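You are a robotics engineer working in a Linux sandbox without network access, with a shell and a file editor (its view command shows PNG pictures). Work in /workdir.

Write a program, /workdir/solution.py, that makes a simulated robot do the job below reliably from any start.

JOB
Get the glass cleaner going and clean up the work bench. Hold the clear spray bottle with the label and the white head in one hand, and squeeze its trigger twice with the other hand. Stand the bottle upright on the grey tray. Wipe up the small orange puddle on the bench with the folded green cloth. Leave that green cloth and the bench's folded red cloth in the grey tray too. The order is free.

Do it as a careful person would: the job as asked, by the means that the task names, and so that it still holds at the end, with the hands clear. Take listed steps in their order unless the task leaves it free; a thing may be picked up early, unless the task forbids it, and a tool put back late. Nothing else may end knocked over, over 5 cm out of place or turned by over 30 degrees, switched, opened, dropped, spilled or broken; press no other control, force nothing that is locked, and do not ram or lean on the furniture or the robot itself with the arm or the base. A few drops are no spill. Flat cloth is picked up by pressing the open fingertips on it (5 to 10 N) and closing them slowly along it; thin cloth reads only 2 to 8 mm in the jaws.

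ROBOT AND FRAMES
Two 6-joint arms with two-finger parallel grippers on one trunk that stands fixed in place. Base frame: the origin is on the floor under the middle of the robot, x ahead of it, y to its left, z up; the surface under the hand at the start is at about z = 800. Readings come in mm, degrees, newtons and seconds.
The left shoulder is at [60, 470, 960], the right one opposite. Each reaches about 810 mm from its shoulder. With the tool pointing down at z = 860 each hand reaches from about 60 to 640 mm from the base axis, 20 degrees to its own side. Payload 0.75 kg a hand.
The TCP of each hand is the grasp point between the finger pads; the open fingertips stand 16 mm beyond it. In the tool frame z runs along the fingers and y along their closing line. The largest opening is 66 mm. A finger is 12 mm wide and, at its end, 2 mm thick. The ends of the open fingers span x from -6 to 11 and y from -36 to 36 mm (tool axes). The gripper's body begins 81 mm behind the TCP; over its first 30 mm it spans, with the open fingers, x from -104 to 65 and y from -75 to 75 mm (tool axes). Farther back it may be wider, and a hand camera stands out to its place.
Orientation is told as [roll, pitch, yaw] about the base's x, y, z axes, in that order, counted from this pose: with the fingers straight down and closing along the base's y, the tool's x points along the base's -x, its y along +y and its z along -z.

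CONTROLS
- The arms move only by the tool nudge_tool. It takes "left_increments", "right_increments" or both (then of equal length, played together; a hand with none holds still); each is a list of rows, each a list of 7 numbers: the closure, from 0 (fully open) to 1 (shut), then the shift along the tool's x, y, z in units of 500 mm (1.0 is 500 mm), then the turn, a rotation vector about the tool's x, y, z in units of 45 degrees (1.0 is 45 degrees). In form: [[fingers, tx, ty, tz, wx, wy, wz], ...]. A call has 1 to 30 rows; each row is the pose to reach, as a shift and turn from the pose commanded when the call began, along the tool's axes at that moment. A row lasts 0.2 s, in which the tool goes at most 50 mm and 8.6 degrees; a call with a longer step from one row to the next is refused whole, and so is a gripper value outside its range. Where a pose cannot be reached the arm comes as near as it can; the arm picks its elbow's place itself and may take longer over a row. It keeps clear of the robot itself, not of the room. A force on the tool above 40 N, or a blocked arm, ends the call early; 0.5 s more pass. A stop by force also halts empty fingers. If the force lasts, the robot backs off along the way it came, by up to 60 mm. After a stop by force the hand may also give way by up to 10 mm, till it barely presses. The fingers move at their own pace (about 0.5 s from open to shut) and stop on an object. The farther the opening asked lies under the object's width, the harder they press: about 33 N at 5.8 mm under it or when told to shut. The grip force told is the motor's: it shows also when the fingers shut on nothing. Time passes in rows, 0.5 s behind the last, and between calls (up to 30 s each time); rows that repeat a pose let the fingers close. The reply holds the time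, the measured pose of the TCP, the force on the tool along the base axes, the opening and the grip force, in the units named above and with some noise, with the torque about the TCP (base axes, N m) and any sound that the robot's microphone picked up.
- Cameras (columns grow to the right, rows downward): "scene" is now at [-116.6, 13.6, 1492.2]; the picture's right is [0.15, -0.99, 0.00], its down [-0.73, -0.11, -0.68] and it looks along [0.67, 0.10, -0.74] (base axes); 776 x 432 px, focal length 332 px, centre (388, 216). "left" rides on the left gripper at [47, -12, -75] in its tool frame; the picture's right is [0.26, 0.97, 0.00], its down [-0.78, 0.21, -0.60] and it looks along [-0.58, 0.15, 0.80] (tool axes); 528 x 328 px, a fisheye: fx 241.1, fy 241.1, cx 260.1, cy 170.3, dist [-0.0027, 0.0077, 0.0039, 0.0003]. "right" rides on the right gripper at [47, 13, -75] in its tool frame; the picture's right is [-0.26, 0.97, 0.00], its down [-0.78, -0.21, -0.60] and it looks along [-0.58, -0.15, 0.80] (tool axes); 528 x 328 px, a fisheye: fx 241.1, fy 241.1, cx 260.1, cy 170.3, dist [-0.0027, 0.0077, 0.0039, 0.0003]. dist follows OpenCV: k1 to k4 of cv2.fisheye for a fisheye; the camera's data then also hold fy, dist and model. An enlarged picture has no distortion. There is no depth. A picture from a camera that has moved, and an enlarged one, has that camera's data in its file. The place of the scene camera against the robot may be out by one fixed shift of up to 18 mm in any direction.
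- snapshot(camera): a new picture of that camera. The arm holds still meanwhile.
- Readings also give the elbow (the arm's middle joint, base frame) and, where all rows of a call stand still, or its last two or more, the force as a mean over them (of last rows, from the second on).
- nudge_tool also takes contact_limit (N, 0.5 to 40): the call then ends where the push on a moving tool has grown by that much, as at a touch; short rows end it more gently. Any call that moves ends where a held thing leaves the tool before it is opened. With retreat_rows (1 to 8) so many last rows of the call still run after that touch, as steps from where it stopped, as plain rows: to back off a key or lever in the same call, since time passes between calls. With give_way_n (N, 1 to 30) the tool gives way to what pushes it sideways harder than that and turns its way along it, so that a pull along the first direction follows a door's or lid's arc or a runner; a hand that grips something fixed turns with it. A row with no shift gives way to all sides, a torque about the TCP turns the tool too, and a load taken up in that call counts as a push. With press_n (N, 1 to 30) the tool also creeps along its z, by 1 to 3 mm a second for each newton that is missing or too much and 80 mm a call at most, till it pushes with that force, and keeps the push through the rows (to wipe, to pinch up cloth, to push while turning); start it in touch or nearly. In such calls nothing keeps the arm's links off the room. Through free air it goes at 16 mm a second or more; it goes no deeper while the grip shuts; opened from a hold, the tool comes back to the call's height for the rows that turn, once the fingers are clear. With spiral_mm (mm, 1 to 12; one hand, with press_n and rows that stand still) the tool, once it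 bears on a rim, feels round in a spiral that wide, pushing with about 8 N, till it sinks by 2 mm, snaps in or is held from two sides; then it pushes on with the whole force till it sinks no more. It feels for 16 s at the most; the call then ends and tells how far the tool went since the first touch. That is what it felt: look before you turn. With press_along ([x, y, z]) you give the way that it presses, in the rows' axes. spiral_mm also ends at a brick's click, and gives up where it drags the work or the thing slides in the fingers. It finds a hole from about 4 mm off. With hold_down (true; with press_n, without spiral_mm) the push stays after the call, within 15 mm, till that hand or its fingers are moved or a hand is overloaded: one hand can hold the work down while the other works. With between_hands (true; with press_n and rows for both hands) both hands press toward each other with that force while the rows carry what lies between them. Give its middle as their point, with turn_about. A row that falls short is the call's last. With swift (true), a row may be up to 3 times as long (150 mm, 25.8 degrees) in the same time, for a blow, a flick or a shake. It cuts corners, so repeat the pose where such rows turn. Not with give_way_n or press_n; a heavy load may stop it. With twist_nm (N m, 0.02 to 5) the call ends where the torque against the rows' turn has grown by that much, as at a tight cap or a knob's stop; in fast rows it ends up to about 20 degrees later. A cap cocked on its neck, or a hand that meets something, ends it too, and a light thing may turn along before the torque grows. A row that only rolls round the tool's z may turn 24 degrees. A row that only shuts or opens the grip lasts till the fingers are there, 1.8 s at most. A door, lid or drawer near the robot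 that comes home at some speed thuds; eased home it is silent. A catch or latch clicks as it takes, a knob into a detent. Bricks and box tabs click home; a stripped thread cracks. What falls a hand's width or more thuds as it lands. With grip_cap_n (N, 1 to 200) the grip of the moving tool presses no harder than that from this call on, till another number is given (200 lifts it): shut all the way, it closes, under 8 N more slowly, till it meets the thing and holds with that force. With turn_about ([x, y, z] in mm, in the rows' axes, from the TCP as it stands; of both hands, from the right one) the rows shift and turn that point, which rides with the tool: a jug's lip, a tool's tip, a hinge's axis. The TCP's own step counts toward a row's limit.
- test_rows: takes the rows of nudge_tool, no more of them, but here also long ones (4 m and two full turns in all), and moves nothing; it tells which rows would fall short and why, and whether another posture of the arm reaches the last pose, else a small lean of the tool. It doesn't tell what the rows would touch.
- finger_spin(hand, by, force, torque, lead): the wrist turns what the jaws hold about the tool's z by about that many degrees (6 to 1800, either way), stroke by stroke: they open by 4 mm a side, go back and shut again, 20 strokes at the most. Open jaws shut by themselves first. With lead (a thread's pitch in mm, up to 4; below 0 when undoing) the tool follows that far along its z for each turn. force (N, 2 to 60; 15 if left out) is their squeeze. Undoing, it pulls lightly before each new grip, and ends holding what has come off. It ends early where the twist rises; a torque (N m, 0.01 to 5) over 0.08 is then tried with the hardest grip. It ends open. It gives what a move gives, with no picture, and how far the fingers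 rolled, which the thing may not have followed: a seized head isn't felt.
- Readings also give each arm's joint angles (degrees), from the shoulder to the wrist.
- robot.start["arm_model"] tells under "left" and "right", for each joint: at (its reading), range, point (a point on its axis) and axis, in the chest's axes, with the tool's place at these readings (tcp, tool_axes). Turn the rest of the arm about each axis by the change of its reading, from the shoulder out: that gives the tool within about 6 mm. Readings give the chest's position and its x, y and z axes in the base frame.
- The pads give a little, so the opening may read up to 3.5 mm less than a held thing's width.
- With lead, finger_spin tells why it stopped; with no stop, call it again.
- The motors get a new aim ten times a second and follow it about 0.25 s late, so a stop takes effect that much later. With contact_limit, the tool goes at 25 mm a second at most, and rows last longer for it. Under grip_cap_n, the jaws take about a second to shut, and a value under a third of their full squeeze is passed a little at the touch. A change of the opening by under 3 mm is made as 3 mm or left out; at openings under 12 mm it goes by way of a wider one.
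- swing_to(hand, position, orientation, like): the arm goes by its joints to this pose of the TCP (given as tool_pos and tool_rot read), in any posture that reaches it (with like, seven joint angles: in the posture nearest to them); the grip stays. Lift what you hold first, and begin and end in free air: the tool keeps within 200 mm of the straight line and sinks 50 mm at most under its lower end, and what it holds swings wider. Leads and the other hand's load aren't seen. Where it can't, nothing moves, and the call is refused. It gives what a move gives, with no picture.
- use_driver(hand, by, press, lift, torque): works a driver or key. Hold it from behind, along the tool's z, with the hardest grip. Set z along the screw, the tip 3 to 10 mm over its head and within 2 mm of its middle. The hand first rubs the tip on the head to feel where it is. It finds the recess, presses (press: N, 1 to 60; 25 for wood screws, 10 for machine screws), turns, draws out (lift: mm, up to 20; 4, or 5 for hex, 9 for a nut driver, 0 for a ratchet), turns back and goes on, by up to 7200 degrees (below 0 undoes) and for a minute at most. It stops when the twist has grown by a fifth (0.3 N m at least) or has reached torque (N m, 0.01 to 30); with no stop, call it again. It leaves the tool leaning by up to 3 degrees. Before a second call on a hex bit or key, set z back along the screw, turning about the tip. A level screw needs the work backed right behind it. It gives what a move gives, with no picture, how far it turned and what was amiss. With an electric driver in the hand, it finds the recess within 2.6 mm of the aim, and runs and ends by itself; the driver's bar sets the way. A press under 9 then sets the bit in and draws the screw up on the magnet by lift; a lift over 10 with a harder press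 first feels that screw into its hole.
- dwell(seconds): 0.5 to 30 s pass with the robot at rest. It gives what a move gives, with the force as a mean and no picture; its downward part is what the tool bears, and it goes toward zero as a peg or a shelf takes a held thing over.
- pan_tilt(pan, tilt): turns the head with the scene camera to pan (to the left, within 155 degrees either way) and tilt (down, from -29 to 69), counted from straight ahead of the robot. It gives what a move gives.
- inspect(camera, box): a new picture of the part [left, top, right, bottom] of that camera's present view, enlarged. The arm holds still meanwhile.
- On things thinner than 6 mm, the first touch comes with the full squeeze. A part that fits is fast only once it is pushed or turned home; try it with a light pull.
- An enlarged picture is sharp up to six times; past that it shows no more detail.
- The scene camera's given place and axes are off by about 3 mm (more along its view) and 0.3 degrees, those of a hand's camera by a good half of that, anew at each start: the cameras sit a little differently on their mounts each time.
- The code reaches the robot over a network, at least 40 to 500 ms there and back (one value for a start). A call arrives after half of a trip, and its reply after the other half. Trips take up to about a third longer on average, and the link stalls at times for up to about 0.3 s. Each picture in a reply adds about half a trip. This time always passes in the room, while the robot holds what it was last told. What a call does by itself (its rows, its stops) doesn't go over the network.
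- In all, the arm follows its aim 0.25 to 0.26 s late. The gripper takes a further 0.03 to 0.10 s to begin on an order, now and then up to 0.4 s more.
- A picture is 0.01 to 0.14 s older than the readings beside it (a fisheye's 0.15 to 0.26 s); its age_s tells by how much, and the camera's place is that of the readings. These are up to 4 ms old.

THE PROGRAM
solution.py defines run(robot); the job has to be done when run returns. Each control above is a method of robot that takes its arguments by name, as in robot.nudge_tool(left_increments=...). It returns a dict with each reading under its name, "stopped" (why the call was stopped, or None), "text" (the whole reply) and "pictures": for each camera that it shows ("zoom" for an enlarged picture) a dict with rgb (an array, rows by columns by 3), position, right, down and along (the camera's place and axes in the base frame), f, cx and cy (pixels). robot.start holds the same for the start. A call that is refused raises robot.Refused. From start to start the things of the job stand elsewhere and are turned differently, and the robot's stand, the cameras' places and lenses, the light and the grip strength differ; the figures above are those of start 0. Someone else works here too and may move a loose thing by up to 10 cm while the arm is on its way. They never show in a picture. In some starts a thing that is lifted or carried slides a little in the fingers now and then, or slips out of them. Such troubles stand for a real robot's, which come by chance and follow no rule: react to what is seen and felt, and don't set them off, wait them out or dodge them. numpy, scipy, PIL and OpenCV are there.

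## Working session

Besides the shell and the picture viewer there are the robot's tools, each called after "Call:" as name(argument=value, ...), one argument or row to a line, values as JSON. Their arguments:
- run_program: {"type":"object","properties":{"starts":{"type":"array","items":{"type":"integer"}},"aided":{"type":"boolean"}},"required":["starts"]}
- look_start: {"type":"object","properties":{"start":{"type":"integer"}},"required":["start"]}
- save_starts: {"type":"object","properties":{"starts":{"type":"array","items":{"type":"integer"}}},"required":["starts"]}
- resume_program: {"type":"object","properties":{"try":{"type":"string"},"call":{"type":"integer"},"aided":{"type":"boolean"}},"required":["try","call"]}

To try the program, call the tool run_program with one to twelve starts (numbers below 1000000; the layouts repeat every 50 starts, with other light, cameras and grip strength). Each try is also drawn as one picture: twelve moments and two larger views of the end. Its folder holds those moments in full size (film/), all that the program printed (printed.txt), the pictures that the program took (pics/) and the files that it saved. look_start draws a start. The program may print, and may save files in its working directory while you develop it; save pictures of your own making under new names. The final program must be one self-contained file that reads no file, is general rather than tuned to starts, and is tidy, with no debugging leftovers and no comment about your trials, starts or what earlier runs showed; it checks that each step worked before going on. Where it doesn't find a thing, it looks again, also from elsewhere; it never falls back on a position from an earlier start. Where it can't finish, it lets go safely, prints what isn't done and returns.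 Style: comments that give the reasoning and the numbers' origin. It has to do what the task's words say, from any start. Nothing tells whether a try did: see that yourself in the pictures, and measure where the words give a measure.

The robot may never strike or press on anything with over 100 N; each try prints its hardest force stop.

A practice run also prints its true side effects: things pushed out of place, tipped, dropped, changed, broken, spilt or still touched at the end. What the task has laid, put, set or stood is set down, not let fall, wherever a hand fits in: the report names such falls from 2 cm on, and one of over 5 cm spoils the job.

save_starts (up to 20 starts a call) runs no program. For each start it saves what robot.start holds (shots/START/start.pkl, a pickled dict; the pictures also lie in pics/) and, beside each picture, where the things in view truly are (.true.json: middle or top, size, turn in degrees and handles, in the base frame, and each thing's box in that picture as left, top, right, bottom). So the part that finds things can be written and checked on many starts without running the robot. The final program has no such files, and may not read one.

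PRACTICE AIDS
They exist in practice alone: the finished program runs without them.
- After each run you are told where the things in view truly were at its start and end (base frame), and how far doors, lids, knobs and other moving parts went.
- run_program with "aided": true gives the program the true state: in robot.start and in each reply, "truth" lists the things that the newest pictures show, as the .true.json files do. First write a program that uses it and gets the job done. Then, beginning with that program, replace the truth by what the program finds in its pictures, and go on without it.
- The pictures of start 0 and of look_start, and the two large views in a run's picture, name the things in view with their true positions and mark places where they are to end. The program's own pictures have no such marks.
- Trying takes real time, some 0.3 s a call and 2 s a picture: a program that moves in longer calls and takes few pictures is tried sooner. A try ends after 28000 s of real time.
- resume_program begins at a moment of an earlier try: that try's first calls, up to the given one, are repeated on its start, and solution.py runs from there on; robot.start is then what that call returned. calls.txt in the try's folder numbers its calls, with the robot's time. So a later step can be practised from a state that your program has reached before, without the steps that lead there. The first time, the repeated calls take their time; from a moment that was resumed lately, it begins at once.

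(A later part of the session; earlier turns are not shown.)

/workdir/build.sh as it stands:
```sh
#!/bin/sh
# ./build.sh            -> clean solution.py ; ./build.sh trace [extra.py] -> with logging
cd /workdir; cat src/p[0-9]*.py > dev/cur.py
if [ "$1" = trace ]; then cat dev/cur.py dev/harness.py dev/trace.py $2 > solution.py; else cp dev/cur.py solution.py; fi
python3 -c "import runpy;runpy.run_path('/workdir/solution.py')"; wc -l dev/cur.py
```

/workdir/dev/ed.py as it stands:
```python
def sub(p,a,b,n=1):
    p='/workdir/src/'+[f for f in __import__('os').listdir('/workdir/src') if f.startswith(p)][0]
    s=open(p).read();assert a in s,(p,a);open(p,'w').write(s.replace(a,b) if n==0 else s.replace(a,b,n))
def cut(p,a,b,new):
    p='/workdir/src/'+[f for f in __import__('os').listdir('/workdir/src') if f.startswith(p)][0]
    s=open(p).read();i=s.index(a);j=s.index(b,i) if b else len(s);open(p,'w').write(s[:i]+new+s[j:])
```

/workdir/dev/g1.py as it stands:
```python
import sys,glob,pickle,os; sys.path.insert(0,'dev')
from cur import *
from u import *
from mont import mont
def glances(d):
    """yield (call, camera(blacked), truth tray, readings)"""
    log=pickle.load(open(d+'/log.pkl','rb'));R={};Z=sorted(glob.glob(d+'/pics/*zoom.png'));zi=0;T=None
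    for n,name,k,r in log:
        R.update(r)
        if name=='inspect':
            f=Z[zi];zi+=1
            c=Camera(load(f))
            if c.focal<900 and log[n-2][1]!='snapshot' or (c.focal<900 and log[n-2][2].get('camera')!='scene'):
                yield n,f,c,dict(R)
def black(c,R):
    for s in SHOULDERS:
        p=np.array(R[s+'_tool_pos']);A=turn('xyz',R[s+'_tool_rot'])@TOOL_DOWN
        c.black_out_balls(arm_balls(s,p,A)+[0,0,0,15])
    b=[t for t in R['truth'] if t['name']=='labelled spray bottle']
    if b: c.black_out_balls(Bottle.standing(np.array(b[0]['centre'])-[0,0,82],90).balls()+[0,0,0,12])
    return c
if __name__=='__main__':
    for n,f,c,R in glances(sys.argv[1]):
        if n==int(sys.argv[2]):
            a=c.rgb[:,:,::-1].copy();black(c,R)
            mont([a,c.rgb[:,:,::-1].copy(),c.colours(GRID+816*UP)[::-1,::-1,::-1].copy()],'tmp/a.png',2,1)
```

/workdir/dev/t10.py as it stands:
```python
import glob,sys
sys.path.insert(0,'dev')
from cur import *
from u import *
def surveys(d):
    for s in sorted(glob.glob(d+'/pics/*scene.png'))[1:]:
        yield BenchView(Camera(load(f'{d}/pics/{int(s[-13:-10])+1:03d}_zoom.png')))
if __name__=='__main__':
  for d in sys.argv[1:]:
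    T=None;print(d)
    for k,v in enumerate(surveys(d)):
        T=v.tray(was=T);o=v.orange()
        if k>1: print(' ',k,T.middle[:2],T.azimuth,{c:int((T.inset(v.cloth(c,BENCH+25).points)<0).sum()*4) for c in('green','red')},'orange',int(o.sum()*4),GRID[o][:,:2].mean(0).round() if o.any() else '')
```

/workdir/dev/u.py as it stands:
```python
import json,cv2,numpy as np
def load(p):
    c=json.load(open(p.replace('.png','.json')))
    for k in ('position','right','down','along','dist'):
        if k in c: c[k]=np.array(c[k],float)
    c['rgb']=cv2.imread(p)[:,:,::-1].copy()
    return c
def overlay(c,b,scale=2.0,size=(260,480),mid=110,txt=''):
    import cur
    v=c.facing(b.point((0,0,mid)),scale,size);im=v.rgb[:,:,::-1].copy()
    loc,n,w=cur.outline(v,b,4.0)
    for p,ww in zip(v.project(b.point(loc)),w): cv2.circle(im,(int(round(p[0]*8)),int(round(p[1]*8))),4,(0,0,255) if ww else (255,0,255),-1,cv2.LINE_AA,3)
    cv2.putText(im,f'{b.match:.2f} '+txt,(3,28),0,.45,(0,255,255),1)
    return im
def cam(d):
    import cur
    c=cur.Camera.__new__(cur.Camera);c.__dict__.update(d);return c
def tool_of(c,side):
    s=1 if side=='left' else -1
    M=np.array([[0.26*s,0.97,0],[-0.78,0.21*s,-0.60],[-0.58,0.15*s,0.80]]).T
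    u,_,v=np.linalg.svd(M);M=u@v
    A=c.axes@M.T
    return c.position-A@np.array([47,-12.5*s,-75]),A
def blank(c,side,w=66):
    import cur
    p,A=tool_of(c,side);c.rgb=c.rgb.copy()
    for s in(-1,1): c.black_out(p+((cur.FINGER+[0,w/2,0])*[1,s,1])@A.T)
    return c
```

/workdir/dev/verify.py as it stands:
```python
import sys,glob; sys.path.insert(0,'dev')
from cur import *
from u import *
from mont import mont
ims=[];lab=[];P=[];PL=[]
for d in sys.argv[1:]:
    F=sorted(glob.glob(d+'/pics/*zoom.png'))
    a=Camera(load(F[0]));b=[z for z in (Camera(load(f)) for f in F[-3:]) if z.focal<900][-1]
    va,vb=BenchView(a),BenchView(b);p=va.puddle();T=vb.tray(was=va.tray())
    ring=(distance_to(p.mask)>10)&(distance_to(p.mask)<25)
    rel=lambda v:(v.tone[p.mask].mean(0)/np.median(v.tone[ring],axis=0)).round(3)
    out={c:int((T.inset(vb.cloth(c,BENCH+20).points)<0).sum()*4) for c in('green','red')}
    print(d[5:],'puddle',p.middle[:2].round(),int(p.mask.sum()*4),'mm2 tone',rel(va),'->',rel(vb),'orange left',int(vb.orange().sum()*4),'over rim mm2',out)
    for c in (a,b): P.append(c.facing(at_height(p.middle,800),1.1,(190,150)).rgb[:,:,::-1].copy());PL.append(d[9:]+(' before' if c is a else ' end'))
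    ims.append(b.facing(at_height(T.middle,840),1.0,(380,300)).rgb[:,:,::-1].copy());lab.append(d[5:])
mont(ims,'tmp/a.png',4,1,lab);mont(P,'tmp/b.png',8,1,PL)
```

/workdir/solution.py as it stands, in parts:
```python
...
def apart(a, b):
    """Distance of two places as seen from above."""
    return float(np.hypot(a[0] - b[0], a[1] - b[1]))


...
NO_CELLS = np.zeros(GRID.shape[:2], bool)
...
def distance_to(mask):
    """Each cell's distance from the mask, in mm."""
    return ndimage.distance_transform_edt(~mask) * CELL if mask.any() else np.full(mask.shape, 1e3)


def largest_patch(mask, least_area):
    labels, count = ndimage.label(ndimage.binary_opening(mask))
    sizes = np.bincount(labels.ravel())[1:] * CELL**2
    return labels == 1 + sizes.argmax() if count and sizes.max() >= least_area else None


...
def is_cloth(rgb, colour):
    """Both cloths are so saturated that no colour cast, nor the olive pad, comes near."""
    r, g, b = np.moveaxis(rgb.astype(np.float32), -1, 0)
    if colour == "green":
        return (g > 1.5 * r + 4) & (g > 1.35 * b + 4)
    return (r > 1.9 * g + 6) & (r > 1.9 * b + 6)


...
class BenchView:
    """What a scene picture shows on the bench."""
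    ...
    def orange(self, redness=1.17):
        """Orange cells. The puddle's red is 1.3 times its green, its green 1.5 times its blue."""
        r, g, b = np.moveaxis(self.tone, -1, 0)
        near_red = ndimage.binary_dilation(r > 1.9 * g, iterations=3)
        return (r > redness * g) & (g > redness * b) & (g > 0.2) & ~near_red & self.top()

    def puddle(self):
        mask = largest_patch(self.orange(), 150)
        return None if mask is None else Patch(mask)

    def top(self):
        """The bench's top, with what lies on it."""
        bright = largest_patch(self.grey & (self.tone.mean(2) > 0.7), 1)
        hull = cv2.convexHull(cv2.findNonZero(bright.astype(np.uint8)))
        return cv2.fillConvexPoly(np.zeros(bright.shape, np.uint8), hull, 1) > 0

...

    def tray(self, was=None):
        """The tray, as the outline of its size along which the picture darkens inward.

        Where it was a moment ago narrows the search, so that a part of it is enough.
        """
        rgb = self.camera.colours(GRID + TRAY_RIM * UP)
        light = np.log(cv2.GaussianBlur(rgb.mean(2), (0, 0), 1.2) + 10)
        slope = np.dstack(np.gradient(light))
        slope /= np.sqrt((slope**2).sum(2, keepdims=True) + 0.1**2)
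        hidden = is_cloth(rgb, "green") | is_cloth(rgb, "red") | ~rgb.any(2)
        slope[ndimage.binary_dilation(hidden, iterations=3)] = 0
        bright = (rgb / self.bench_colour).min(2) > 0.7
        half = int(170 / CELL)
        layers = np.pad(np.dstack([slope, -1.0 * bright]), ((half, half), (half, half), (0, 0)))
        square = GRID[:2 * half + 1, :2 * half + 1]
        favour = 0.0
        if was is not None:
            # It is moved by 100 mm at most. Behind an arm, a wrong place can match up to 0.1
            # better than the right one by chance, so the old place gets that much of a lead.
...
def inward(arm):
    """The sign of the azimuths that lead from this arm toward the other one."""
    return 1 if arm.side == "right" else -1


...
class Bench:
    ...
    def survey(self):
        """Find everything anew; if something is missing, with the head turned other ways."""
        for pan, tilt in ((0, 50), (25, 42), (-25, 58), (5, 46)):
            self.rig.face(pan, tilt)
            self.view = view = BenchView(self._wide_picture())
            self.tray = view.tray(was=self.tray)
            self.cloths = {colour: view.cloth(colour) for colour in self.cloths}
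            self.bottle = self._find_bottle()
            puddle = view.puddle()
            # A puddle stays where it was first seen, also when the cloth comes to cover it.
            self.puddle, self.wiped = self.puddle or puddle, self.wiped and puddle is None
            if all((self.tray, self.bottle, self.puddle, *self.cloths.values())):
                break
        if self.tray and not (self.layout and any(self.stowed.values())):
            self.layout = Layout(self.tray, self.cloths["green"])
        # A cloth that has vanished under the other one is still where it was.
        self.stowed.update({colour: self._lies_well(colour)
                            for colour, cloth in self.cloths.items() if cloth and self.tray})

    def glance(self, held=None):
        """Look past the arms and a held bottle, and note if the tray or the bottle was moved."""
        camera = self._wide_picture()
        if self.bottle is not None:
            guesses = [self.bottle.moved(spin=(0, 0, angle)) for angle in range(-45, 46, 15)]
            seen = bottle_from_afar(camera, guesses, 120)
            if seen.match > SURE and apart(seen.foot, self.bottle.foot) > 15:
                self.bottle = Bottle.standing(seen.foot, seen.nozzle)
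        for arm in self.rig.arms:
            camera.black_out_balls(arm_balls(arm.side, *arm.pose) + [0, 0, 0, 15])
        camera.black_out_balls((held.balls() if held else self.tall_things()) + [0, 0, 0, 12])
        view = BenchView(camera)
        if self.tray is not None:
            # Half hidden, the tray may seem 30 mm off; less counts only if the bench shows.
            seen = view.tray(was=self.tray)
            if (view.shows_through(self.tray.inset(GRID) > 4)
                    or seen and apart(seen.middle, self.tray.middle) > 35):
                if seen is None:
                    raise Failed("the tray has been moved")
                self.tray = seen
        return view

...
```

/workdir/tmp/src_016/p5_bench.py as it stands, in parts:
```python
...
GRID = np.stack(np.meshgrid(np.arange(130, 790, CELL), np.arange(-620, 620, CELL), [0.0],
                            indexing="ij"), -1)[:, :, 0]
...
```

```bash
cd /workdir && cat > tmp/e7.py <<'EOF'
import sys; sys.path.insert(0,'dev')
from ed import *
sub('p5','''    def puddle(self):
        mask = largest_patch(self.orange(), 150)
''','''    def puddle(self, was=None):
        """The puddle, or what is left of it where it was: a red cloth's hem can look orange too."""
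        mask = largest_patch(self.orange() & (was is None or distance_to(was.mask) < 40), 150)
''')
sub('p5','''    def tray(self, was=None):
        """The tray, as the outline of its size along which the picture darkens inward.

        Where it was a moment ago narrows the search, so that a part of it is enough.
''','''    def tray(self, top, was=None):
        """The tray, as the outline of its size along which the picture darkens inward.

        Only edges on the bench's top count, since the dark front below it is much like the tray.
        Where it was a moment ago narrows the search, so that a part of it is enough.
''')
sub('p5','''is_cloth(rgb, "red") | ~rgb.any(2)
''','''is_cloth(rgb, "red") | ~rgb.any(2) | ~top
''')
sub('p9','self.tray = view.tray(was=self.tray)','self.tray = view.tray(view.top(), was=self.tray)')
sub('p9','seen = view.tray(was=self.tray)','seen = view.tray(self.view.top(), was=self.tray)')
sub('p9','puddle = view.puddle()','puddle = view.puddle(was=self.puddle)')
EOF
python3 tmp/e7.py && ./build.sh && awk 'length>100' solution.py
sed -i 's/T=vb.tray(was=va.tray())/T=vb.tray(vb.top(),was=va.tray(va.top()))/; s/int(vb.orange().sum()\*4)/int((vb.orange(1.07)\&(distance_to(p.mask)<40)).sum()*4)/' dev/verify.py
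cat > dev/t11.py <<'EOF'
import sys; sys.path.insert(0,'dev')
from t10 import *
from g1 import glances,black
from multiprocessing import Pool
import os
cv2.setNumThreads(1)
mm=cv2.minMaxLoc;S=[]
def m2(a): r=mm(a);S.append(r[1]);return r
cv2.minMaxLoc=m2
def one(d):
    T=None;o=[];sc=[];P=None;fp=0
    for k,v in enumerate(surveys(d)):
        S.clear();T=v.tray(v.top(),was=T);sc.append(max(S))
        if k==0: T0=T;top=v.top();old=v.tray(~NO_CELLS);P=v.puddle()
        o.append((apart(T.middle,T0.middle),abs(T.azimuth-T0.azimuth)) if T else (999,999))
    g=[]
    if os.path.exists(d+'/log.pkl'):
        for n,f,c,R in glances(d):
            s=BenchView(black(c,R)).tray(top,was=T0);g.append(apart(s.middle,T0.middle) if s else -1)
    return d[5:],apart(old.middle,T0.middle),sc[0],min(sc[1:]),*np.max(o,0),max(g,default=0),v.puddle(P) is not None
if __name__=='__main__':
    R=Pool(2).map(one,sorted(glob.glob('runs/01[1456]_*')));A=np.array([r[1:] for r in R],float)
    print(len(R),'vs old, first score, later score, drift mm, deg, glance mm, puddle at end');print(A.min(0).round(2));print(A.max(0).round(2))
    for r in R:
        if r[1]>3 or r[4]>5 or r[6]>12: print(r[0],np.round(r[1:],2))
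EOF
time python3 dev/t11.py
```

```text
1731 dev/cur.py
44 vs old, first score, later score, drift mm, deg, glance mm, puddle at end
[0.   0.46 0.32 0.   0.   0.   0.  ]
[2.83 0.81 0.77 6.32 4.   7.21 0.  ]
014_start29 [2.   0.47 0.32 6.32 4.   0.   0.  ]
real	3m17.070s
user	6m15.078s
sys	0m4.357s
```

```bash
cd /workdir && cat > dev/t12.py <<'EOF'
import sys; sys.path.insert(0,'dev')
from t10 import *
from multiprocessing import Pool
cv2.setNumThreads(1)
mm=cv2.minMaxLoc;S=[]
def m2(a): S.append(a);return mm(a)
cv2.minMaxLoc=m2
def one(d):
    v=next(surveys(d));S.clear();T=v.tray(v.top());M=np.max(S,0);far=M*(np.linalg.norm(GRID-T.middle,axis=2)>150);near=M*(np.linalg.norm(GRID-T.middle,axis=2)>12)
    return round(float(M.max()-far.max()),2),d[5:],round(float(M.max()),2),round(float(far.max()),2),GRID[np.unravel_index(far.argmax(),far.shape)][:2].tolist(),round(float(near.max()),2)
if __name__=='__main__':
    R=sorted(Pool(2).map(one,sorted(glob.glob('runs/01[1-6]_*'))))
    print(len(R));[print(r) for r in R[:6]];print('best rival',max(r[3] for r in R),'least near margin',min(r[2]-r[5] for r in R))
EOF
python3 dev/t12.py
```

```text
59
(0.22, '014_start23', 0.46, 0.24, [608.0, -454.0], 0.36)
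(0.22, '016_start76', 0.46, 0.24, [608.0, -506.0], 0.36)
(0.23, '014_start29', 0.47, 0.24, [604.0, -502.0], 0.36)
(0.24, '014_start25', 0.49, 0.25, [614.0, -418.0], 0.36)
(0.24, '016_start89', 0.48, 0.24, [602.0, -502.0], 0.37)
(0.26, '015_start40', 0.5, 0.24, [606.0, -506.0], 0.35)
best rival 0.27 least near margin 0.10000000000000003
```

```bash
cd /workdir && ./build.sh trace
```

```text
1731 dev/cur.py
```

Call:
run_program(
  starts=[239],
  aided=true,
)

```text
start 239: the program ran to its end; ended at 372 s after 215 calls; force stops 0; side effects: none; picture: runs/017_start239/film.png
truly, at the start (base frame, mm): labelled spray bottle middle [480.0, -50.0, 882.0], turned -90.0 degrees; labelled spray trigger middle [480.0, -25.0, 974.0], turned to -0.0 degrees (shut 0.0, open 22.0); tray middle [322.0, 49.0, 808.0], turned 85.0 degrees; cleaning cloth middle [504.0, -203.0, 809.0], its own corners [[445.0, -104.0, 802.0], [444.0, -120.0, 807.0], [429.0, -119.0, 810.0], [454.0, -108.0, 816.0]], 29% lying open; cleaning cloth middle [569.0, 69.0, 806.0], its own corners [[516.0, 141.0, 802.0], [512.0, 130.0, 802.0], [512.0, 132.0, 806.0], [521.0, 139.0, 807.0]], 27% lying open; labelled spray head middle [480.0, -44.0, 906.0], turned -90.0 degrees; top left drawer middle [440.0, 335.0, 667.0], slid to 0.0 (shut 0.0, open 400.0)
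truly, at the end (base frame, mm): labelled spray bottle middle [349.0, -32.0, 886.0], turned -97.0 degrees; labelled spray trigger middle [352.0, -8.0, 978.0], turned to -0.0 degrees (shut 0.0, open 22.0); tray middle [322.0, 49.0, 808.0], turned 85.0 degrees; cleaning cloth middle [344.0, 81.0, 833.0], its own corners [[327.0, 166.0, 817.0], [324.0, 152.0, 821.0], [308.0, 165.0, 821.0], [299.0, 164.0, 853.0]], 19% lying open; cleaning cloth middle [317.0, 119.0, 813.0], its own corners [[400.0, 162.0, 810.0], [406.0, 156.0, 805.0], [402.0, 145.0, 805.0], [236.0, 175.0, 814.0]], 31% lying open
truly, parts that move: labelled spray trigger turns from 0 (shut) to 22 (open) degrees: -0 at the start, -0 to 22 on the way, -0 at the end; top left drawer slides from 0 (shut) to 400 (open) mm: 0 at the start, 0 to 0 on the way, 0 at the end; hand wash bottle pump slides from 0 (shut) to 13 (open) mm: -0 at the start, -0 to -0 on the way, -0 at the end; right cupboard door turns from 0 (shut) to 95 (open) degrees: 0 at the start, 0 to 0 on the way, 0 at the end; left cupboard door turns from 0 (shut) to 95 (open) degrees: 0 at the start, 0 to 0 on the way, 0 at the end; top right drawer slides from 0 (shut) to 400 (open) mm: 0 at the start, 0 to 0 on the way, 0 at the end
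laying the red cloth in the tray: the red cloth is not in the fingers
All steps are done.
real 1620
```

```bash
cd /workdir && ./build.sh; sed -n '/Job.tidy_cloth red/,/Job.clear_and/p' runs/017_start239/dev.txt | grep -v "afar\|inspect\|snapsho" | sed 's/nudge_t *t[0-9.]* r[0-9]* //' | cut -c1-120 | head -40
```

```text
1731 dev/cur.py
> Job.tidy_cloth red
> ClothHand.pinch 262.87498474121094
  #39 swing_t  t73.7 r2 L0 [542.9, 83.3, 1065.3] [-3, -35, -26] F[-19, 19, -9] w66.0  
  #40 L6 [552.6, 72.3, 943.2] [0, -25, -27] F[-23, 21, -5] w66.0  
    cloth_offset [28.5  6.4  0. ] (0.1s)
  #43 L4 [579.6, 79.3, 889.5] [0, -25, -28] F[-24, 18, 0] w66.0  
    cloth_offset [16.8  5.7  0. ] (0.1s)
  #46 L3 [568.6, 79.1, 861.0] [0, -25, -27] F[27, -21, -2] w66.0  
  #47 L5p [569.5, 78.5, 854.6] [0, -26, -27] F[20, -16, -1] w66.0  
  #48 L5p [570.0, 77.3, 848.2] [0, -27, -27] F[12, -10, 2] w66.0  
  #49 L5p [571.1, 76.3, 841.4] [-1, -28, -27] F[6, -4, 6] w66.0  
  #50 L5p [571.9, 75.2, 828.9] [-1, -28, -27] F[2, -2, 8] w65.9  
  #51 L5p [573.4, 74.7, 828.0] [-1, -29, -27] F[-1, 2, 11] w65.9  
  #52 L5p [575.3, 74.9, 822.6] [-1, -29, -27] F[-2, 3, 13] w0.9  
  #53 L3p [571.7, 66.5, 827.6] [-1, -30, -28] F[6, -8, 11] w65.2  
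  #54 L5p [571.7, 66.5, 827.6] [-1, -30, -28] F[7, -9, 14] w65.2  
  #55 L5p [571.7, 66.4, 827.6] [-1, -30, -28] F[5, -8, 14] w65.2  
  #56 L5p [576.5, 74.7, 822.5] [-1, -30, -27] F[-1, 1, 14] w0.0  
  #57 L3p [571.3, 66.1, 827.7] [-1, -30, -28] F[-8, 4, 10] w64.9  
  #58 L5p [571.8, 65.9, 827.7] [-1, -30, -28] F[-2, -1, 17] w65.0  
  #59 L5p [571.9, 65.7, 827.5] [-1, -30, -28] F[-9, 5, 16] w65.0  
  #60 L5p [577.8, 73.4, 822.6] [-1, -30, -26] F[4, -3, 15] w0.0  
  #61 L3p [572.6, 64.9, 827.8] [-1, -30, -28] F[-2, -1, 11] w65.2  
  #62 L5p [573.5, 64.5, 827.6] [-1, -30, -28] F[-6, 1, 20] w65.4  
  #63 L5p [573.8, 64.4, 827.5] [-1, -31, -28] F[-1, -4, 20] w65.4  
  #64 L5p [580.8, 72.6, 822.2] [-1, -31, -26] F[-3, 4, 20] w0.0  
! pinch: the red cloth is not in the fingers 
! tidy_cloth: the red cloth is not in the fingers 
> Job.clear_and_survey
> Job.tidy_cloth red
> ClothHand.pinch 265.03025817871094
  #74 swing_t  t141.5 r2 L0 [543.6, 76.4, 1067.4] [-1, -30, -35] F[-24, 20, -13] w65.8  
  #75 L7 [553.7, 66.3, 949.1] [0, -21, -35] F[-4, 4, 4] w65.8  
    cloth_offset [26.7  7.8  0. ] (0.0s)
  #78 L4 [577.0, 74.8, 892.0] [0, -26, -35] F[1, -1, 3] w65.8  
    cloth_offset [15.  6.  0.] (0.0s)
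  #81 L3 [566.4, 74.7, 862.7] [0, -25, -35] F[27, -20, -2] w65.8  
  #82 L5p [565.9, 74.0, 855.6] [0, -26, -35] F[19, -14, 0] w65.8  
  #83 L5p [567.7, 72.6, 851.8] [0, -27, -35] F[11, -8, 3] w65.8  
  #84 L5p [568.3, 72.0, 843.2] [0, -28, -35] F[5, -3, 6] w65.8  
```

```bash
cd /workdir && ls && wc -l solution.py && cat build.sh && ls runs | tail -20 && cat src/p7_cloth*
```

```text
build.sh
dev
pics
runs
shots
solution.py
src
start0
tmp
1731 solution.py
#!/bin/sh
# ./build.sh            -> clean solution.py ; ./build.sh trace [extra.py] -> with logging
cd /workdir; cat src/p[0-9]*.py > dev/cur.py
if [ "$1" = trace ]; then cat dev/cur.py dev/harness.py dev/trace.py $2 > solution.py; else cp dev/cur.py solution.py; fi
python3 -c "import runpy;runpy.run_path('/workdir/solution.py')"; wc -l dev/cur.py
015_start37
015_start38
015_start39
015_start40
015_start41
015_start42
015_start43
016_start139
016_start189
016_start44
016_start45
016_start46
016_start47
016_start48
016_start49
016_start76
016_start84
016_start89
016_start90
017_start239

# ---------------------------------------------------------- handling a cloth

# A fold of all four layers reads 12 to 16 mm in the green cloth and 9 mm in the red one.
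# Lifted by fewer layers, a cloth falls open.
FULL_PINCH = {"green": 11.5, "red": 7.5}


class ClothHand:
    """A hand that takes up a cloth. offset leads from the map to that hand's readings."""

    def __init__(self, bench, arm, colour):
        self.bench, self.arm, self.colour = bench, arm, colour
        self.cloth = bench.cloths[colour]
        self.spot = pinch_spot(self.cloth, bench.tray)
        self.offset = np.zeros(3)
        self.edge = NO_BALLS

    def _above(self, height, closing):
        """The tool pose over the spot to pinch, which moves up to 45 mm nearer if it has to."""
        obstacles = shifted(self.bench.tall_things(), self.offset)
        for _ in range(4):
            place = self.spot + self.offset
            with suppress(Failed):
                return tips_at(place, height, plan_pinch(self.arm.side, place, closing, obstacles))
            self.spot = self.spot + 15 * heading(bearing(SHOULDERS[self.arm.side] - place))
        raise Failed(f"the {self.arm.side} hand does not get at the {self.colour} cloth")

    def _space(self, obstacles):
        return Space(self.arm.side, 1, shifted(obstacles, self.offset), self.edge)

    def _level(self, place):
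        """The present tool pose, shifted over a place on the map."""
        axes = self.arm.axes
        return at_height(tips_at(place + self.offset, 0, axes)[0], self.arm.position[2]), axes

    def _check_held(self):
        if self.arm.grip != SHUT or self.arm.width < ONE_LAYER:
            raise Failed(f"the {self.colour} cloth is not in the fingers")

    def can_pinch(self, closing):
        """Whether this hand gets at the cloth, even if it is 20 mm farther than on the map."""
        outward = heading(bearing(self.spot - SHOULDERS[self.arm.side]))
        with suppress(Failed):
            plan_pinch(self.arm.side, self.spot + 20 * outward, closing, self.bench.tall_things())
            return True
        return False

    def pinch(self, closing):
        """Come down on the cloth's middle and pinch up a fold, closing along that azimuth."""
        arm = self.arm
        arm.travel(*self._above(CLOTH_CARRY + 10, closing), 1)
        for height in (BENCH + 75, BENCH + 45):
            if self.bench.glance().has_moved(self.cloth, self.colour):
                raise Failed(f"the {self.colour} cloth has been moved")
            self.offset = cloth_offset(arm.look(), self.cloth, self.colour)
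            arm.move(*self._above(height, closing), speed=120)
        # Each new pinch presses harder, to get down to the lowest layer.
        for force in (8, 10, 13, 16):
            arm.touch_down(force)
            # Cloth that slides under the closing fingers may count as lost and end the call.
            with suppress(Failed):
                arm.press(force, rows=5, grip=SHUT)
                if arm.width >= FULL_PINCH[self.colour] or force == 16:
                    break
            arm.press(4, rows=3, grip=OPEN)
        self._check_held()
        self.edge = edge_balls(self.cloth.mask)[::2]
        self.edge[:, :3] = (self.edge[:, :3] + self.offset - arm.position) @ arm.axes
        self.edge[:, 1] *= 1 - 30 / np.ptp(self.edge[:, 1])  # the fold takes up 30 mm

    def _drag(self, poses, force=5):
        self.arm.press(force, [position for position, _ in poses])
        self._check_held()

    def _drag_to(self, places, what, keep_off=NO_BALLS):
        """Slide the cloth to the first of places that is free and clear of keep_off."""
        space, beside = self._space(self.bench.all_things(self.cloth)), self._space(keep_off)
        ends = (pose for pose in map(self._level, places) if beside.room(pose) > TIGHT)
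        self._drag(roomiest(space.routes(self.arm.pose, ends), what))

    def _rub(self, middle):
        """Slide the cloth over middle and go twice through a star of strokes, each as long as
        the puddle (65 mm) or as there is room for."""
        flat, tall = map(self._space, (self.bench.all_things(self.cloth), self.bench.tall_things()))

        def is_free(place, margin=2):
            # It does no harm if the soft cloth grazes the tray, but the bottle could topple.
            return flat.room(self._level(place)) > margin and tall.room(self._level(place)) > 15

        # Beside the tray the cloth cannot be centred on the puddle; then its end does the work.
        near = [middle, *(middle + rings(*((radius, 0) for radius in range(5, 61, 5)))[::2])]
        centre = next((place for place in near if is_free(place, margin=12)), middle)
        self._drag_to([centre], "get to the puddle")
        rays = (np.linspace(centre, centre + 65 * heading(azimuth), 14)
                for azimuth in (90, 270, 45, 225, 0, 180, 315, 135, 270))
        star = [self._level([centre, *itertools.takewhile(is_free, ray)][-1]) for ray in rays]
        self._drag(2 * star, force=8)

    def wipe(self):
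        """Rub across the puddle until the scene camera sees none of it."""
        bench, middle, shoulder = self.bench, self.bench.puddle.middle, SHOULDERS[self.arm.side]
        around = sorted(middle + rings((150, 0), (180, 0)),
                        key=lambda place: apart(place, shoulder) + 2 * apart(place, middle))
        sight = np.linspace(at_height(middle, BENCH), bench.rig.overview.position, 25)
        for _ in range(3):
            bench.glance()
            self._rub(middle)
            self._drag_to(around, "uncover the puddle", np.c_[sight, np.full(25, 45.0)])
            if not bench.puddle_shows():
                return
        raise Failed("some of the puddle is left")

    def slide_toward(self, other):
        """Slide the cloth to where the other arm can take it from straight above, or nearly."""
        cells = GRID[::5, ::5].reshape(-1, 3)
        here, shoulder = self.arm.position - self.offset, SHOULDERS[other.side]
        # With the tool pointing down an arm reaches 560 mm; the gripper is 85 mm wide a side.
        tall = self.bench.tall_things()
        places = sorted((cell for cell in cells if apart(cell, shoulder) < 700
                         and gap(np.array([[*cell[:2], BENCH + 120, 85.0]]), tall) > 40),
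                        key=lambda cell: max(apart(cell, shoulder), 560) + 0.1 * apart(cell, here))
        self._drag_to(places, f"pass the {self.colour} cloth on")

    def _route_to_tray(self, pinched):
        """Waypoints to above the best place in the tray; pinched: the tool's axes at the pinch."""
        bench = self.bench
        places = bench.layout.cloth_places(bench.tray, self.cloth, self.colour)
        off_middle = self.spot - self.cloth.middle
        # The slant of the pinch keeps the cloth level; a steeper tool is the second choice.
        azimuth = bearing(pinched[:, 1]) - 90
        dip = np.degrees(np.arcsin(np.clip(-pinched[2, 2], -1, 1)))
        ends = (tips_at(place + turn("z", angle) @ off_middle + self.offset,
                        CLOTH_CARRY + self.offset[2], pointing(azimuth + angle, steeper))
                for place, angle in places for steeper in (*np.arange(dip, 85, 10), 90))
        return roomiest(self._space(bench.tall_things()).routes(self.arm.pose, ends),
                        f"carry the {self.colour} cloth to the tray")

    def lay_in_tray(self):
        """Lift the cloth, carry it over the tray, wherever that is by then, and set it down."""
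        arm, (start, pinched) = self.arm, self.arm.pose
        self.offset[2] = start[2] - tips_at(start, CLOTH_LEVEL, pinched)[0][2]
        self.bench.glance()
        arm.move(start + (CLOTH_CARRY - CLOTH_LEVEL) * UP, speed=150)
        for _ in range(3):
            self._check_held()
            tray = self.bench.tray
            route = self._route_to_tray(pinched)
            arm.follow(route, speed=180)
            self.bench.glance()
            if self.bench.tray is tray:
                break
        arm.move(route[-1][0] - 75 * UP, route[-1][1], speed=120)
        arm.touch_down(7)
```

```bash
cd /workdir && ls runs/017_start239 && grep -n "" runs/017_start239/dev.txt | sed -n 1,400p | cut -c1-220 | tail -130
```

```text
calls.txt
dev.txt
film
film.png
fits.pkl
log.pkl
pics
printed.txt
solution.py
172:  #126 nudge_t  t238.6 r7 L5p [307.6, -170.2, 827.6] [0, -35, -85] F[2, -7, 8] w65.6  
173:  #127 nudge_t  t240.2 r10 L5p [307.7, -172.5, 823.2] [1, -36, -86] F[2, -8, 11] w65.4  
174:  #128 nudge_t  t241.9 r9 L5p [307.9, -173.0, 822.9] [1, -36, -86] F[-2, 6, 11] w65.4  
175:  #129 nudge_t  t245.5 r29 L5p [309.4, -173.3, 818.9] [1, -36, -85] F[-5, 15, 11] w9.6  
176:  #130 nudge_t  t247.4 r17 L3p [301.7, -177.3, 821.7] [1, -36, -86] F[3, -10, 10] w64.9  
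177:  #131 nudge_t  t249.0 r13 L5p [302.2, -178.0, 822.3] [1, -37, -86] F[5, -16, 13] w65.0  
178:  #132 nudge_t  t250.7 r13 L5p [302.3, -178.1, 822.1] [1, -37, -86] F[4, -12, 14] w64.9  
179:  #133 nudge_t  t253.4 r25 L5p [310.1, -176.2, 820.3] [1, -37, -85] F[-7, 12, 2] w11.6 stopped in row 4 (left hand): the held thing left the tool; the commanded pose is now the measured one 
180:  #134 nudge_t  t255.2 r16 L3p [310.2, -181.2, 822.8] [2, -39, -86] F[4, -8, 9] w65.8  
181:  #135 nudge_t  t256.9 r14 L5p [311.4, -184.2, 821.7] [2, -40, -86] F[-6, 10, 14] w65.6  
182:  #136 nudge_t  t258.6 r14 L5p [312.0, -184.7, 821.6] [2, -40, -86] F[-10, 20, 16] w65.5  
183:  #137 nudge_t  t262.2 r36 L5p [318.6, -185.5, 818.1] [2, -41, -86] F[-6, 17, 15] w11.9  
184:> ClothHand.lay_in_tray
185:  #138 inspect scene t r2  
186:    afar [472.1 -46.5 800.1] 88 t1.3 m0.64 TRUE [480.0, -50.0, 882.0] 90.0 t0 -0.0
187:  #139 nudge_t  t265.4 r32 L6 [317.2, -185.1, 922.1] [3, -42, -86] F[-1, 4, -10] w11.7  
188:    LAY green [350.1  70.7] long 85
189:  #140 nudge_t  t268.0 r21 L9 [356.1, 86.7, 928.9] [0, -41, -94] F[12, -13, -5] w11.6  
190:  #141 inspect scene t r2  
191:    afar [475.5 -46.9 800.1] 87 t2.3 m0.67 TRUE [480.0, -50.0, 882.0] 90.0 t0 -0.0
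192:  #142 nudge_t  t271.0 r25 L5 [356.2, 87.0, 853.3] [0, -41, -94] F[3, -2, 7] w11.5  
193:  #143 nudge_t  t272.7 r22 L5p [356.7, 86.8, 838.9] [0, -41, -94] F[4, -4, 7] w11.5  
194:  #144 nudge_t  t274.3 r26 L5p [357.5, 85.8, 830.2] [0, -41, -94] F[2, -1, 10] w11.5  
195:  #145 nudge_t  t276.0 r28 L5p [357.7, 85.6, 828.9] [0, -42, -94] F[0, 1, 11] w11.5  
196:> Job.clear_and_survey
197:  #146 nudge_t  t278.7 r41 L4 [358.7, 86.3, 826.2] [0, -41, -95] F[2, -1, 8] w65.9  
198:  #147 nudge_t  t280.8 r17 L7 [364.5, 145.4, 896.3] [0, -41, -95] F[11, -7, -6] w66.0  
199:  #148 nudge_t  t283.3 r2 L9 [353.8, 152.5, 1074.4] [33, -48, -118] F[11, -9, 0] w66.0  
200:  #149 swing_t  t285.3 r1 L0 [244.0, 506.9, 1077.1] [0, 0, 0] F[12, 1, 6] w66.0  
201:  #150 nudge_t  t286.3 r1 L2 [240.5, 508.9, 1079.8] [0, 0, 0] F[11, -1, 4] w66.0  
202:  #151 pan_til  t287.4 r1  
203:  #152 snapsho scene t r1  
204:  #153 inspect scene t r1  
205:  #154 inspect scene t r2  
206:    afar [471.8 -47.3 800. ] 87 t1.3 m0.68 TRUE [480.0, -50.0, 882.0] 90.0 t0 -0.0
207:  SURVEY tray (array([314.,  52.]), 85) bottle (array([471.8, -47.3, 800. ]), 87) ('green', (array([350.4,  76.7]), 17212, 87, 1.0)) ('red', (array([275.9, 126.9]), 7308, 90, 1.0)) wiped True {'green': np.True_, 'red
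208:> Job.prime
209:> BottleHand.take 91.9580160142127
210:  #155 swing_t  t294.7 r3 R0 [459.8, -168.8, 1079.9] [-53, -65, 142] F[-17, -3, -2] w65.6  
211:  #156 nudge_t  t297.2 r2 R9 [476.1, -165.7, 911.7] [-1, -70, 93] F[-12, -3, 4] w65.6  
212:  #157 inspect scene t r1  
213:    afar [475.5 -47.1 800.1] 87 t2.3 m0.68 TRUE [480.0, -50.0, 882.0] 90.0 t0 -0.0
214:  #158 snapsho right t r2  
215:    bottle_from_hand [497.2 -47.5 808.3] 92 t5.8 m0.66 TRUE [480.0, -50.0, 882.0] 90.0 t0 -0.0 (1.4s)
216:  #159 nudge_t  t301.9 r2 R6 [491.9, -120.3, 896.1] [-17, -73, 108] F[-15, -8, 6] w65.6  
217:  #160 snapsho right t r1  
218:    bottle_from_hand [496.1 -52.9 805.5] 88 t4.5 m0.73 TRUE [480.0, -50.0, 882.0] 90.0 t0 -0.0 (0.2s)
219:  #161 nudge_t  t303.8 r1 R4 [491.3, -91.4, 885.3] [-12, -71, 103] F[-16, -8, 6] w65.6  
220:  #162 snapsho right t r1  
221:    bottle_from_hand [494.8 -50.3 804.6] 89 t4.7 m0.71 TRUE [480.0, -50.0, 882.0] 90.0 t0 -0.0 (0.3s)
222:  #163 nudge_t  t305.9 r1 R5 [489.1, -49.6, 869.8] [-12, -71, 103] F[-16, -10, 6] w65.6  
223:  #164 snapsho right t r1  
224:    bottle_from_hand [493.9 -52.8 804.1] 91 t4.6 m0.67 TRUE [480.0, -50.0, 882.0] 90.0 t0 -0.0 (0.3s)
225:  #165 nudge_t  t308.1 r2 R4 [490.0, -48.1, 870.5] [-12, -72, 103] F[-6, -3, 5] w40.4  
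226:  #166 inspect scene t r1  
227:    afar [472.9 -47.6 800.1] 89 t1.8 m0.66 TRUE [479.0, -50.0, 882.0] 91.0 t0 -0.0
228:  #167 nudge_t  t310.1 r3 R4 [489.6, -48.4, 903.0] [-10, -72, 102] F[14, 8, -11] w40.4  
229:  #168 snapsho right t r1  
230:> BottleHand.present
231:  #169 inspect scene t r1  
232:    afar [474.5 -48.4 832. ] 88 t2.3 m0.68 TRUE [479.0, -50.0, 914.0] 91.0 t1 -0.0
233:  #170 nudge_t  t312.7 r4 R6 [490.0, -48.8, 905.6] [-5, -72, 73] F[16, 10, -12] w40.4  
234:  #171 inspect scene t r1  
235:    afar [476.  -44.9 833.3] 66 t1.7 m0.70 TRUE [478.0, -49.0, 919.0] 68.0 t2 -0.0
236:  #172 swing_t  t316.9 r6 L0 [375.6, 15.9, 1071.1] [-12, -79, -12] F[-2, 14, -1] w66.0  
237:  #173 nudge_t  t318.3 r2 L4 [378.2, 5.0, 1024.5] [5, -76, -29] F[-4, 14, 2] w66.0  
238:> BottleHand.check_grip
239:  #174 snapsho right t r1  
240:    label 0.99 (40, 40)
241:  #175 snapsho left t r1  
242:    bottle_from_hand [470.7 -58.6 851.9] 65 t10.2 m0.77 TRUE [477.0, -49.0, 920.0] 68.0 t2 -0.0 (1.4s)
243:  #176 nudge_t  t322.3 r5 L7 [405.1, -51.6, 1028.8] [35, -72, -59] F[-7, 18, 0] w66.0  
244:  #177 snapsho left t r1  
245:    bottle_from_hand [475.6 -51.4 857. ] 66 t10.5 m0.79 TRUE [477.0, -49.0, 921.0] 68.0 t2 -0.0 (0.2s)
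246:  #178 nudge_t  t324.2 r2 L4 [438.0, -57.0, 1026.1] [35, -72, -58] F[-10, 19, 0] w66.0  
247:  #179 snapsho left t r1  
248:    bottle_from_hand [478.7 -46.9 854.2] 66 t11.1 m0.76 TRUE [476.0, -49.0, 921.0] 68.0 t2 -0.0 (0.3s)
249:  #180 snapsho left t r2  
250:    bottle_from_hand [478.1 -46.4 854.4] 66 t11.2 m0.78 TRUE [476.0, -49.0, 921.0] 68.0 t2 -0.0 (0.3s)
251:  #181 nudge_t  t326.8 r2 L4 [468.2, -65.5, 1014.1] [38, -71, -60] F[-11, 19, 1] w66.0  
252:  #182 snapsho left t r1  
253:    bottle_from_hand [481.6 -46.3 851.7] 65 t11.6 m0.72 TRUE [476.0, -49.0, 922.0] 68.0 t2 -0.0 (0.3s)
254:> BottleHand.check_grip
255:  #183 snapsho right t r1  
256:    label 0.98 (40, 40)
257:  #184 nudge_t  t329.3 r3 L5 [466.7, -69.7, 1012.1] [38, -71, -60] F[-9, 23, 1] w33.8  {'heard': 'click'}
258:  #185 nudge_t  t330.1 r1 L1 [466.7, -69.8, 1012.3] [38, -71, -61] F[-9, 20, 1] w33.8  
259:  #186 nudge_t  t331.6 r2 L3 [467.2, -65.9, 1014.1] [37, -71, -60] F[10, -26, -4] w65.6  
260:    squeeze True (6.7s)
261:  #187 snapsho left t r1  
262:    bottle_from_hand [481.9 -44.1 853.5] 65 t14.0 m0.74 TRUE [476.0, -50.0, 923.0] 68.0 t4 -0.0 (0.3s)
263:> BottleHand.check_grip
264:  #188 snapsho right t r1  
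265:    label 0.96 (38, 38)
266:  #189 nudge_t  t334.1 r3 L5 [465.9, -70.8, 1014.6] [38, -71, -61] F[-7, 21, 2] w34.7  {'heard': 'click'}
267:  #190 nudge_t  t334.9 r1 L1 [465.8, -70.9, 1014.6] [38, -71, -61] F[-7, 19, 2] w34.7  
268:  #191 nudge_t  t336.2 r2 L3 [466.5, -66.8, 1015.0] [38, -71, -60] F[9, -24, -5] w65.5  
269:    squeeze True (6.3s)
270:  #192 nudge_t  t338.3 r3 L7 [385.3, -35.7, 1040.4] [37, -72, -60] F[8, -19, -3] w65.5  
271:  #193 nudge_t  t339.6 r2 L3 [380.9, -23.9, 1102.2] [30, -77, -53] F[7, -16, -2] w65.5  
272:  #194 swing_t  t343.2 r5 L0 [244.1, 507.1, 1077.3] [0, 1, 0] F[12, 1, 6] w65.5  
273:  #195 nudge_t  t344.3 r1 L2 [240.4, 508.1, 1079.8] [0, 0, 0] F[11, 0, 5] w65.5  
274:> BottleHand.stand_in_tray
275:  #196 inspect scene t r1  
276:  #197 inspect scene t r2  
277:    afar [477.  -43.  837.7] 66 t4.5 m0.70 TRUE [476.0, -51.0, 925.0] 68.0 t5 -0.0
278:  #198 nudge_t  t347.5 r3 R5 [427.1, -39.9, 910.6] [-3, -68, 78] F[15, 11, -11] w40.2  
279:  #199 inspect scene t r1  
280:    afar [412.6 -39.9 837.1] 72 t0.3 m0.70 TRUE [416.0, -42.0, 924.0] 75.0 t2 -0.0
281:  #200 nudge_t  t349.7 r3 R5 [365.7, -30.1, 909.5] [-5, -68, 87] F[13, 12, -11] w40.2  
282:  #201 inspect scene t r1  
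283:    afar [351.7 -31.4 837.6] 80 t0.3 m0.71 TRUE [355.0, -33.0, 923.0] 82.0 t2 -0.0
284:  #202 inspect scene t r1  
285:  #203 nudge_t  t352.7 r3 R4 [362.9, -30.1, 881.8] [-4, -68, 87] F[-2, -1, 4] w40.2  
286:  #204 nudge_t  t354.4 r2 R5p [362.8, -29.2, 873.2] [-5, -68, 88] F[-4, -5, 8] w40.2  
287:  #205 nudge_t  t356.1 r3 R5p [362.8, -29.0, 873.1] [-5, -68, 88] F[-6, -5, 8] w40.2  
288:  #206 inspect scene t r1  
289:    afar [347.8 -30.6 804. ] 82 t0.3 m0.68 TRUE [352.0, -32.0, 887.0] 83.0 t2 -0.0
290:> Job.clear_and_survey
291:  #207 nudge_t  t358.5 r3 R4 [362.8, -29.5, 870.5] [-6, -68, 89] F[-1, -2, 7] w66.0  
292:  #208 nudge_t  t360.6 r2 R7 [352.9, -111.1, 911.1] [-6, -68, 90] F[11, 10, -10] w66.0  
293:  #209 nudge_t  t363.1 r2 R9 [337.2, -122.4, 1094.3] [-74, -69, 153] F[12, 5, -4] w66.0  
294:  #210 swing_t  t366.8 r2 R0 [240.5, -507.8, 1071.9] [0, 2, 0] F[3, 2, -9] w66.0  
295:  #211 nudge_t  t367.8 r1 R2 [239.7, -507.1, 1080.1] [0, 0, 0] F[2, -2, -8] w66.0  
296:  #212 pan_til  t369.0 r1  
297:  #213 snapsho scene t r1  
298:  #214 inspect scene t r1  
299:  #215 inspect scene t r2  
300:    afar [343.5 -30.4 804. ] 82 t0.9 m0.70 TRUE [349.0, -32.0, 886.0] 83.0 t0 -0.0
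301:  SURVEY tray (array([314.,  52.]), 85) bottle (array([343.5, -30.4, 804. ]), 82) ('green', (array([350.4,  76.6]), 17248, 87, 1.0)) ('red', (array([275.9, 126.8]), 7316, 90, 1.0)) wiped True {'green': np.True_, 'red
```

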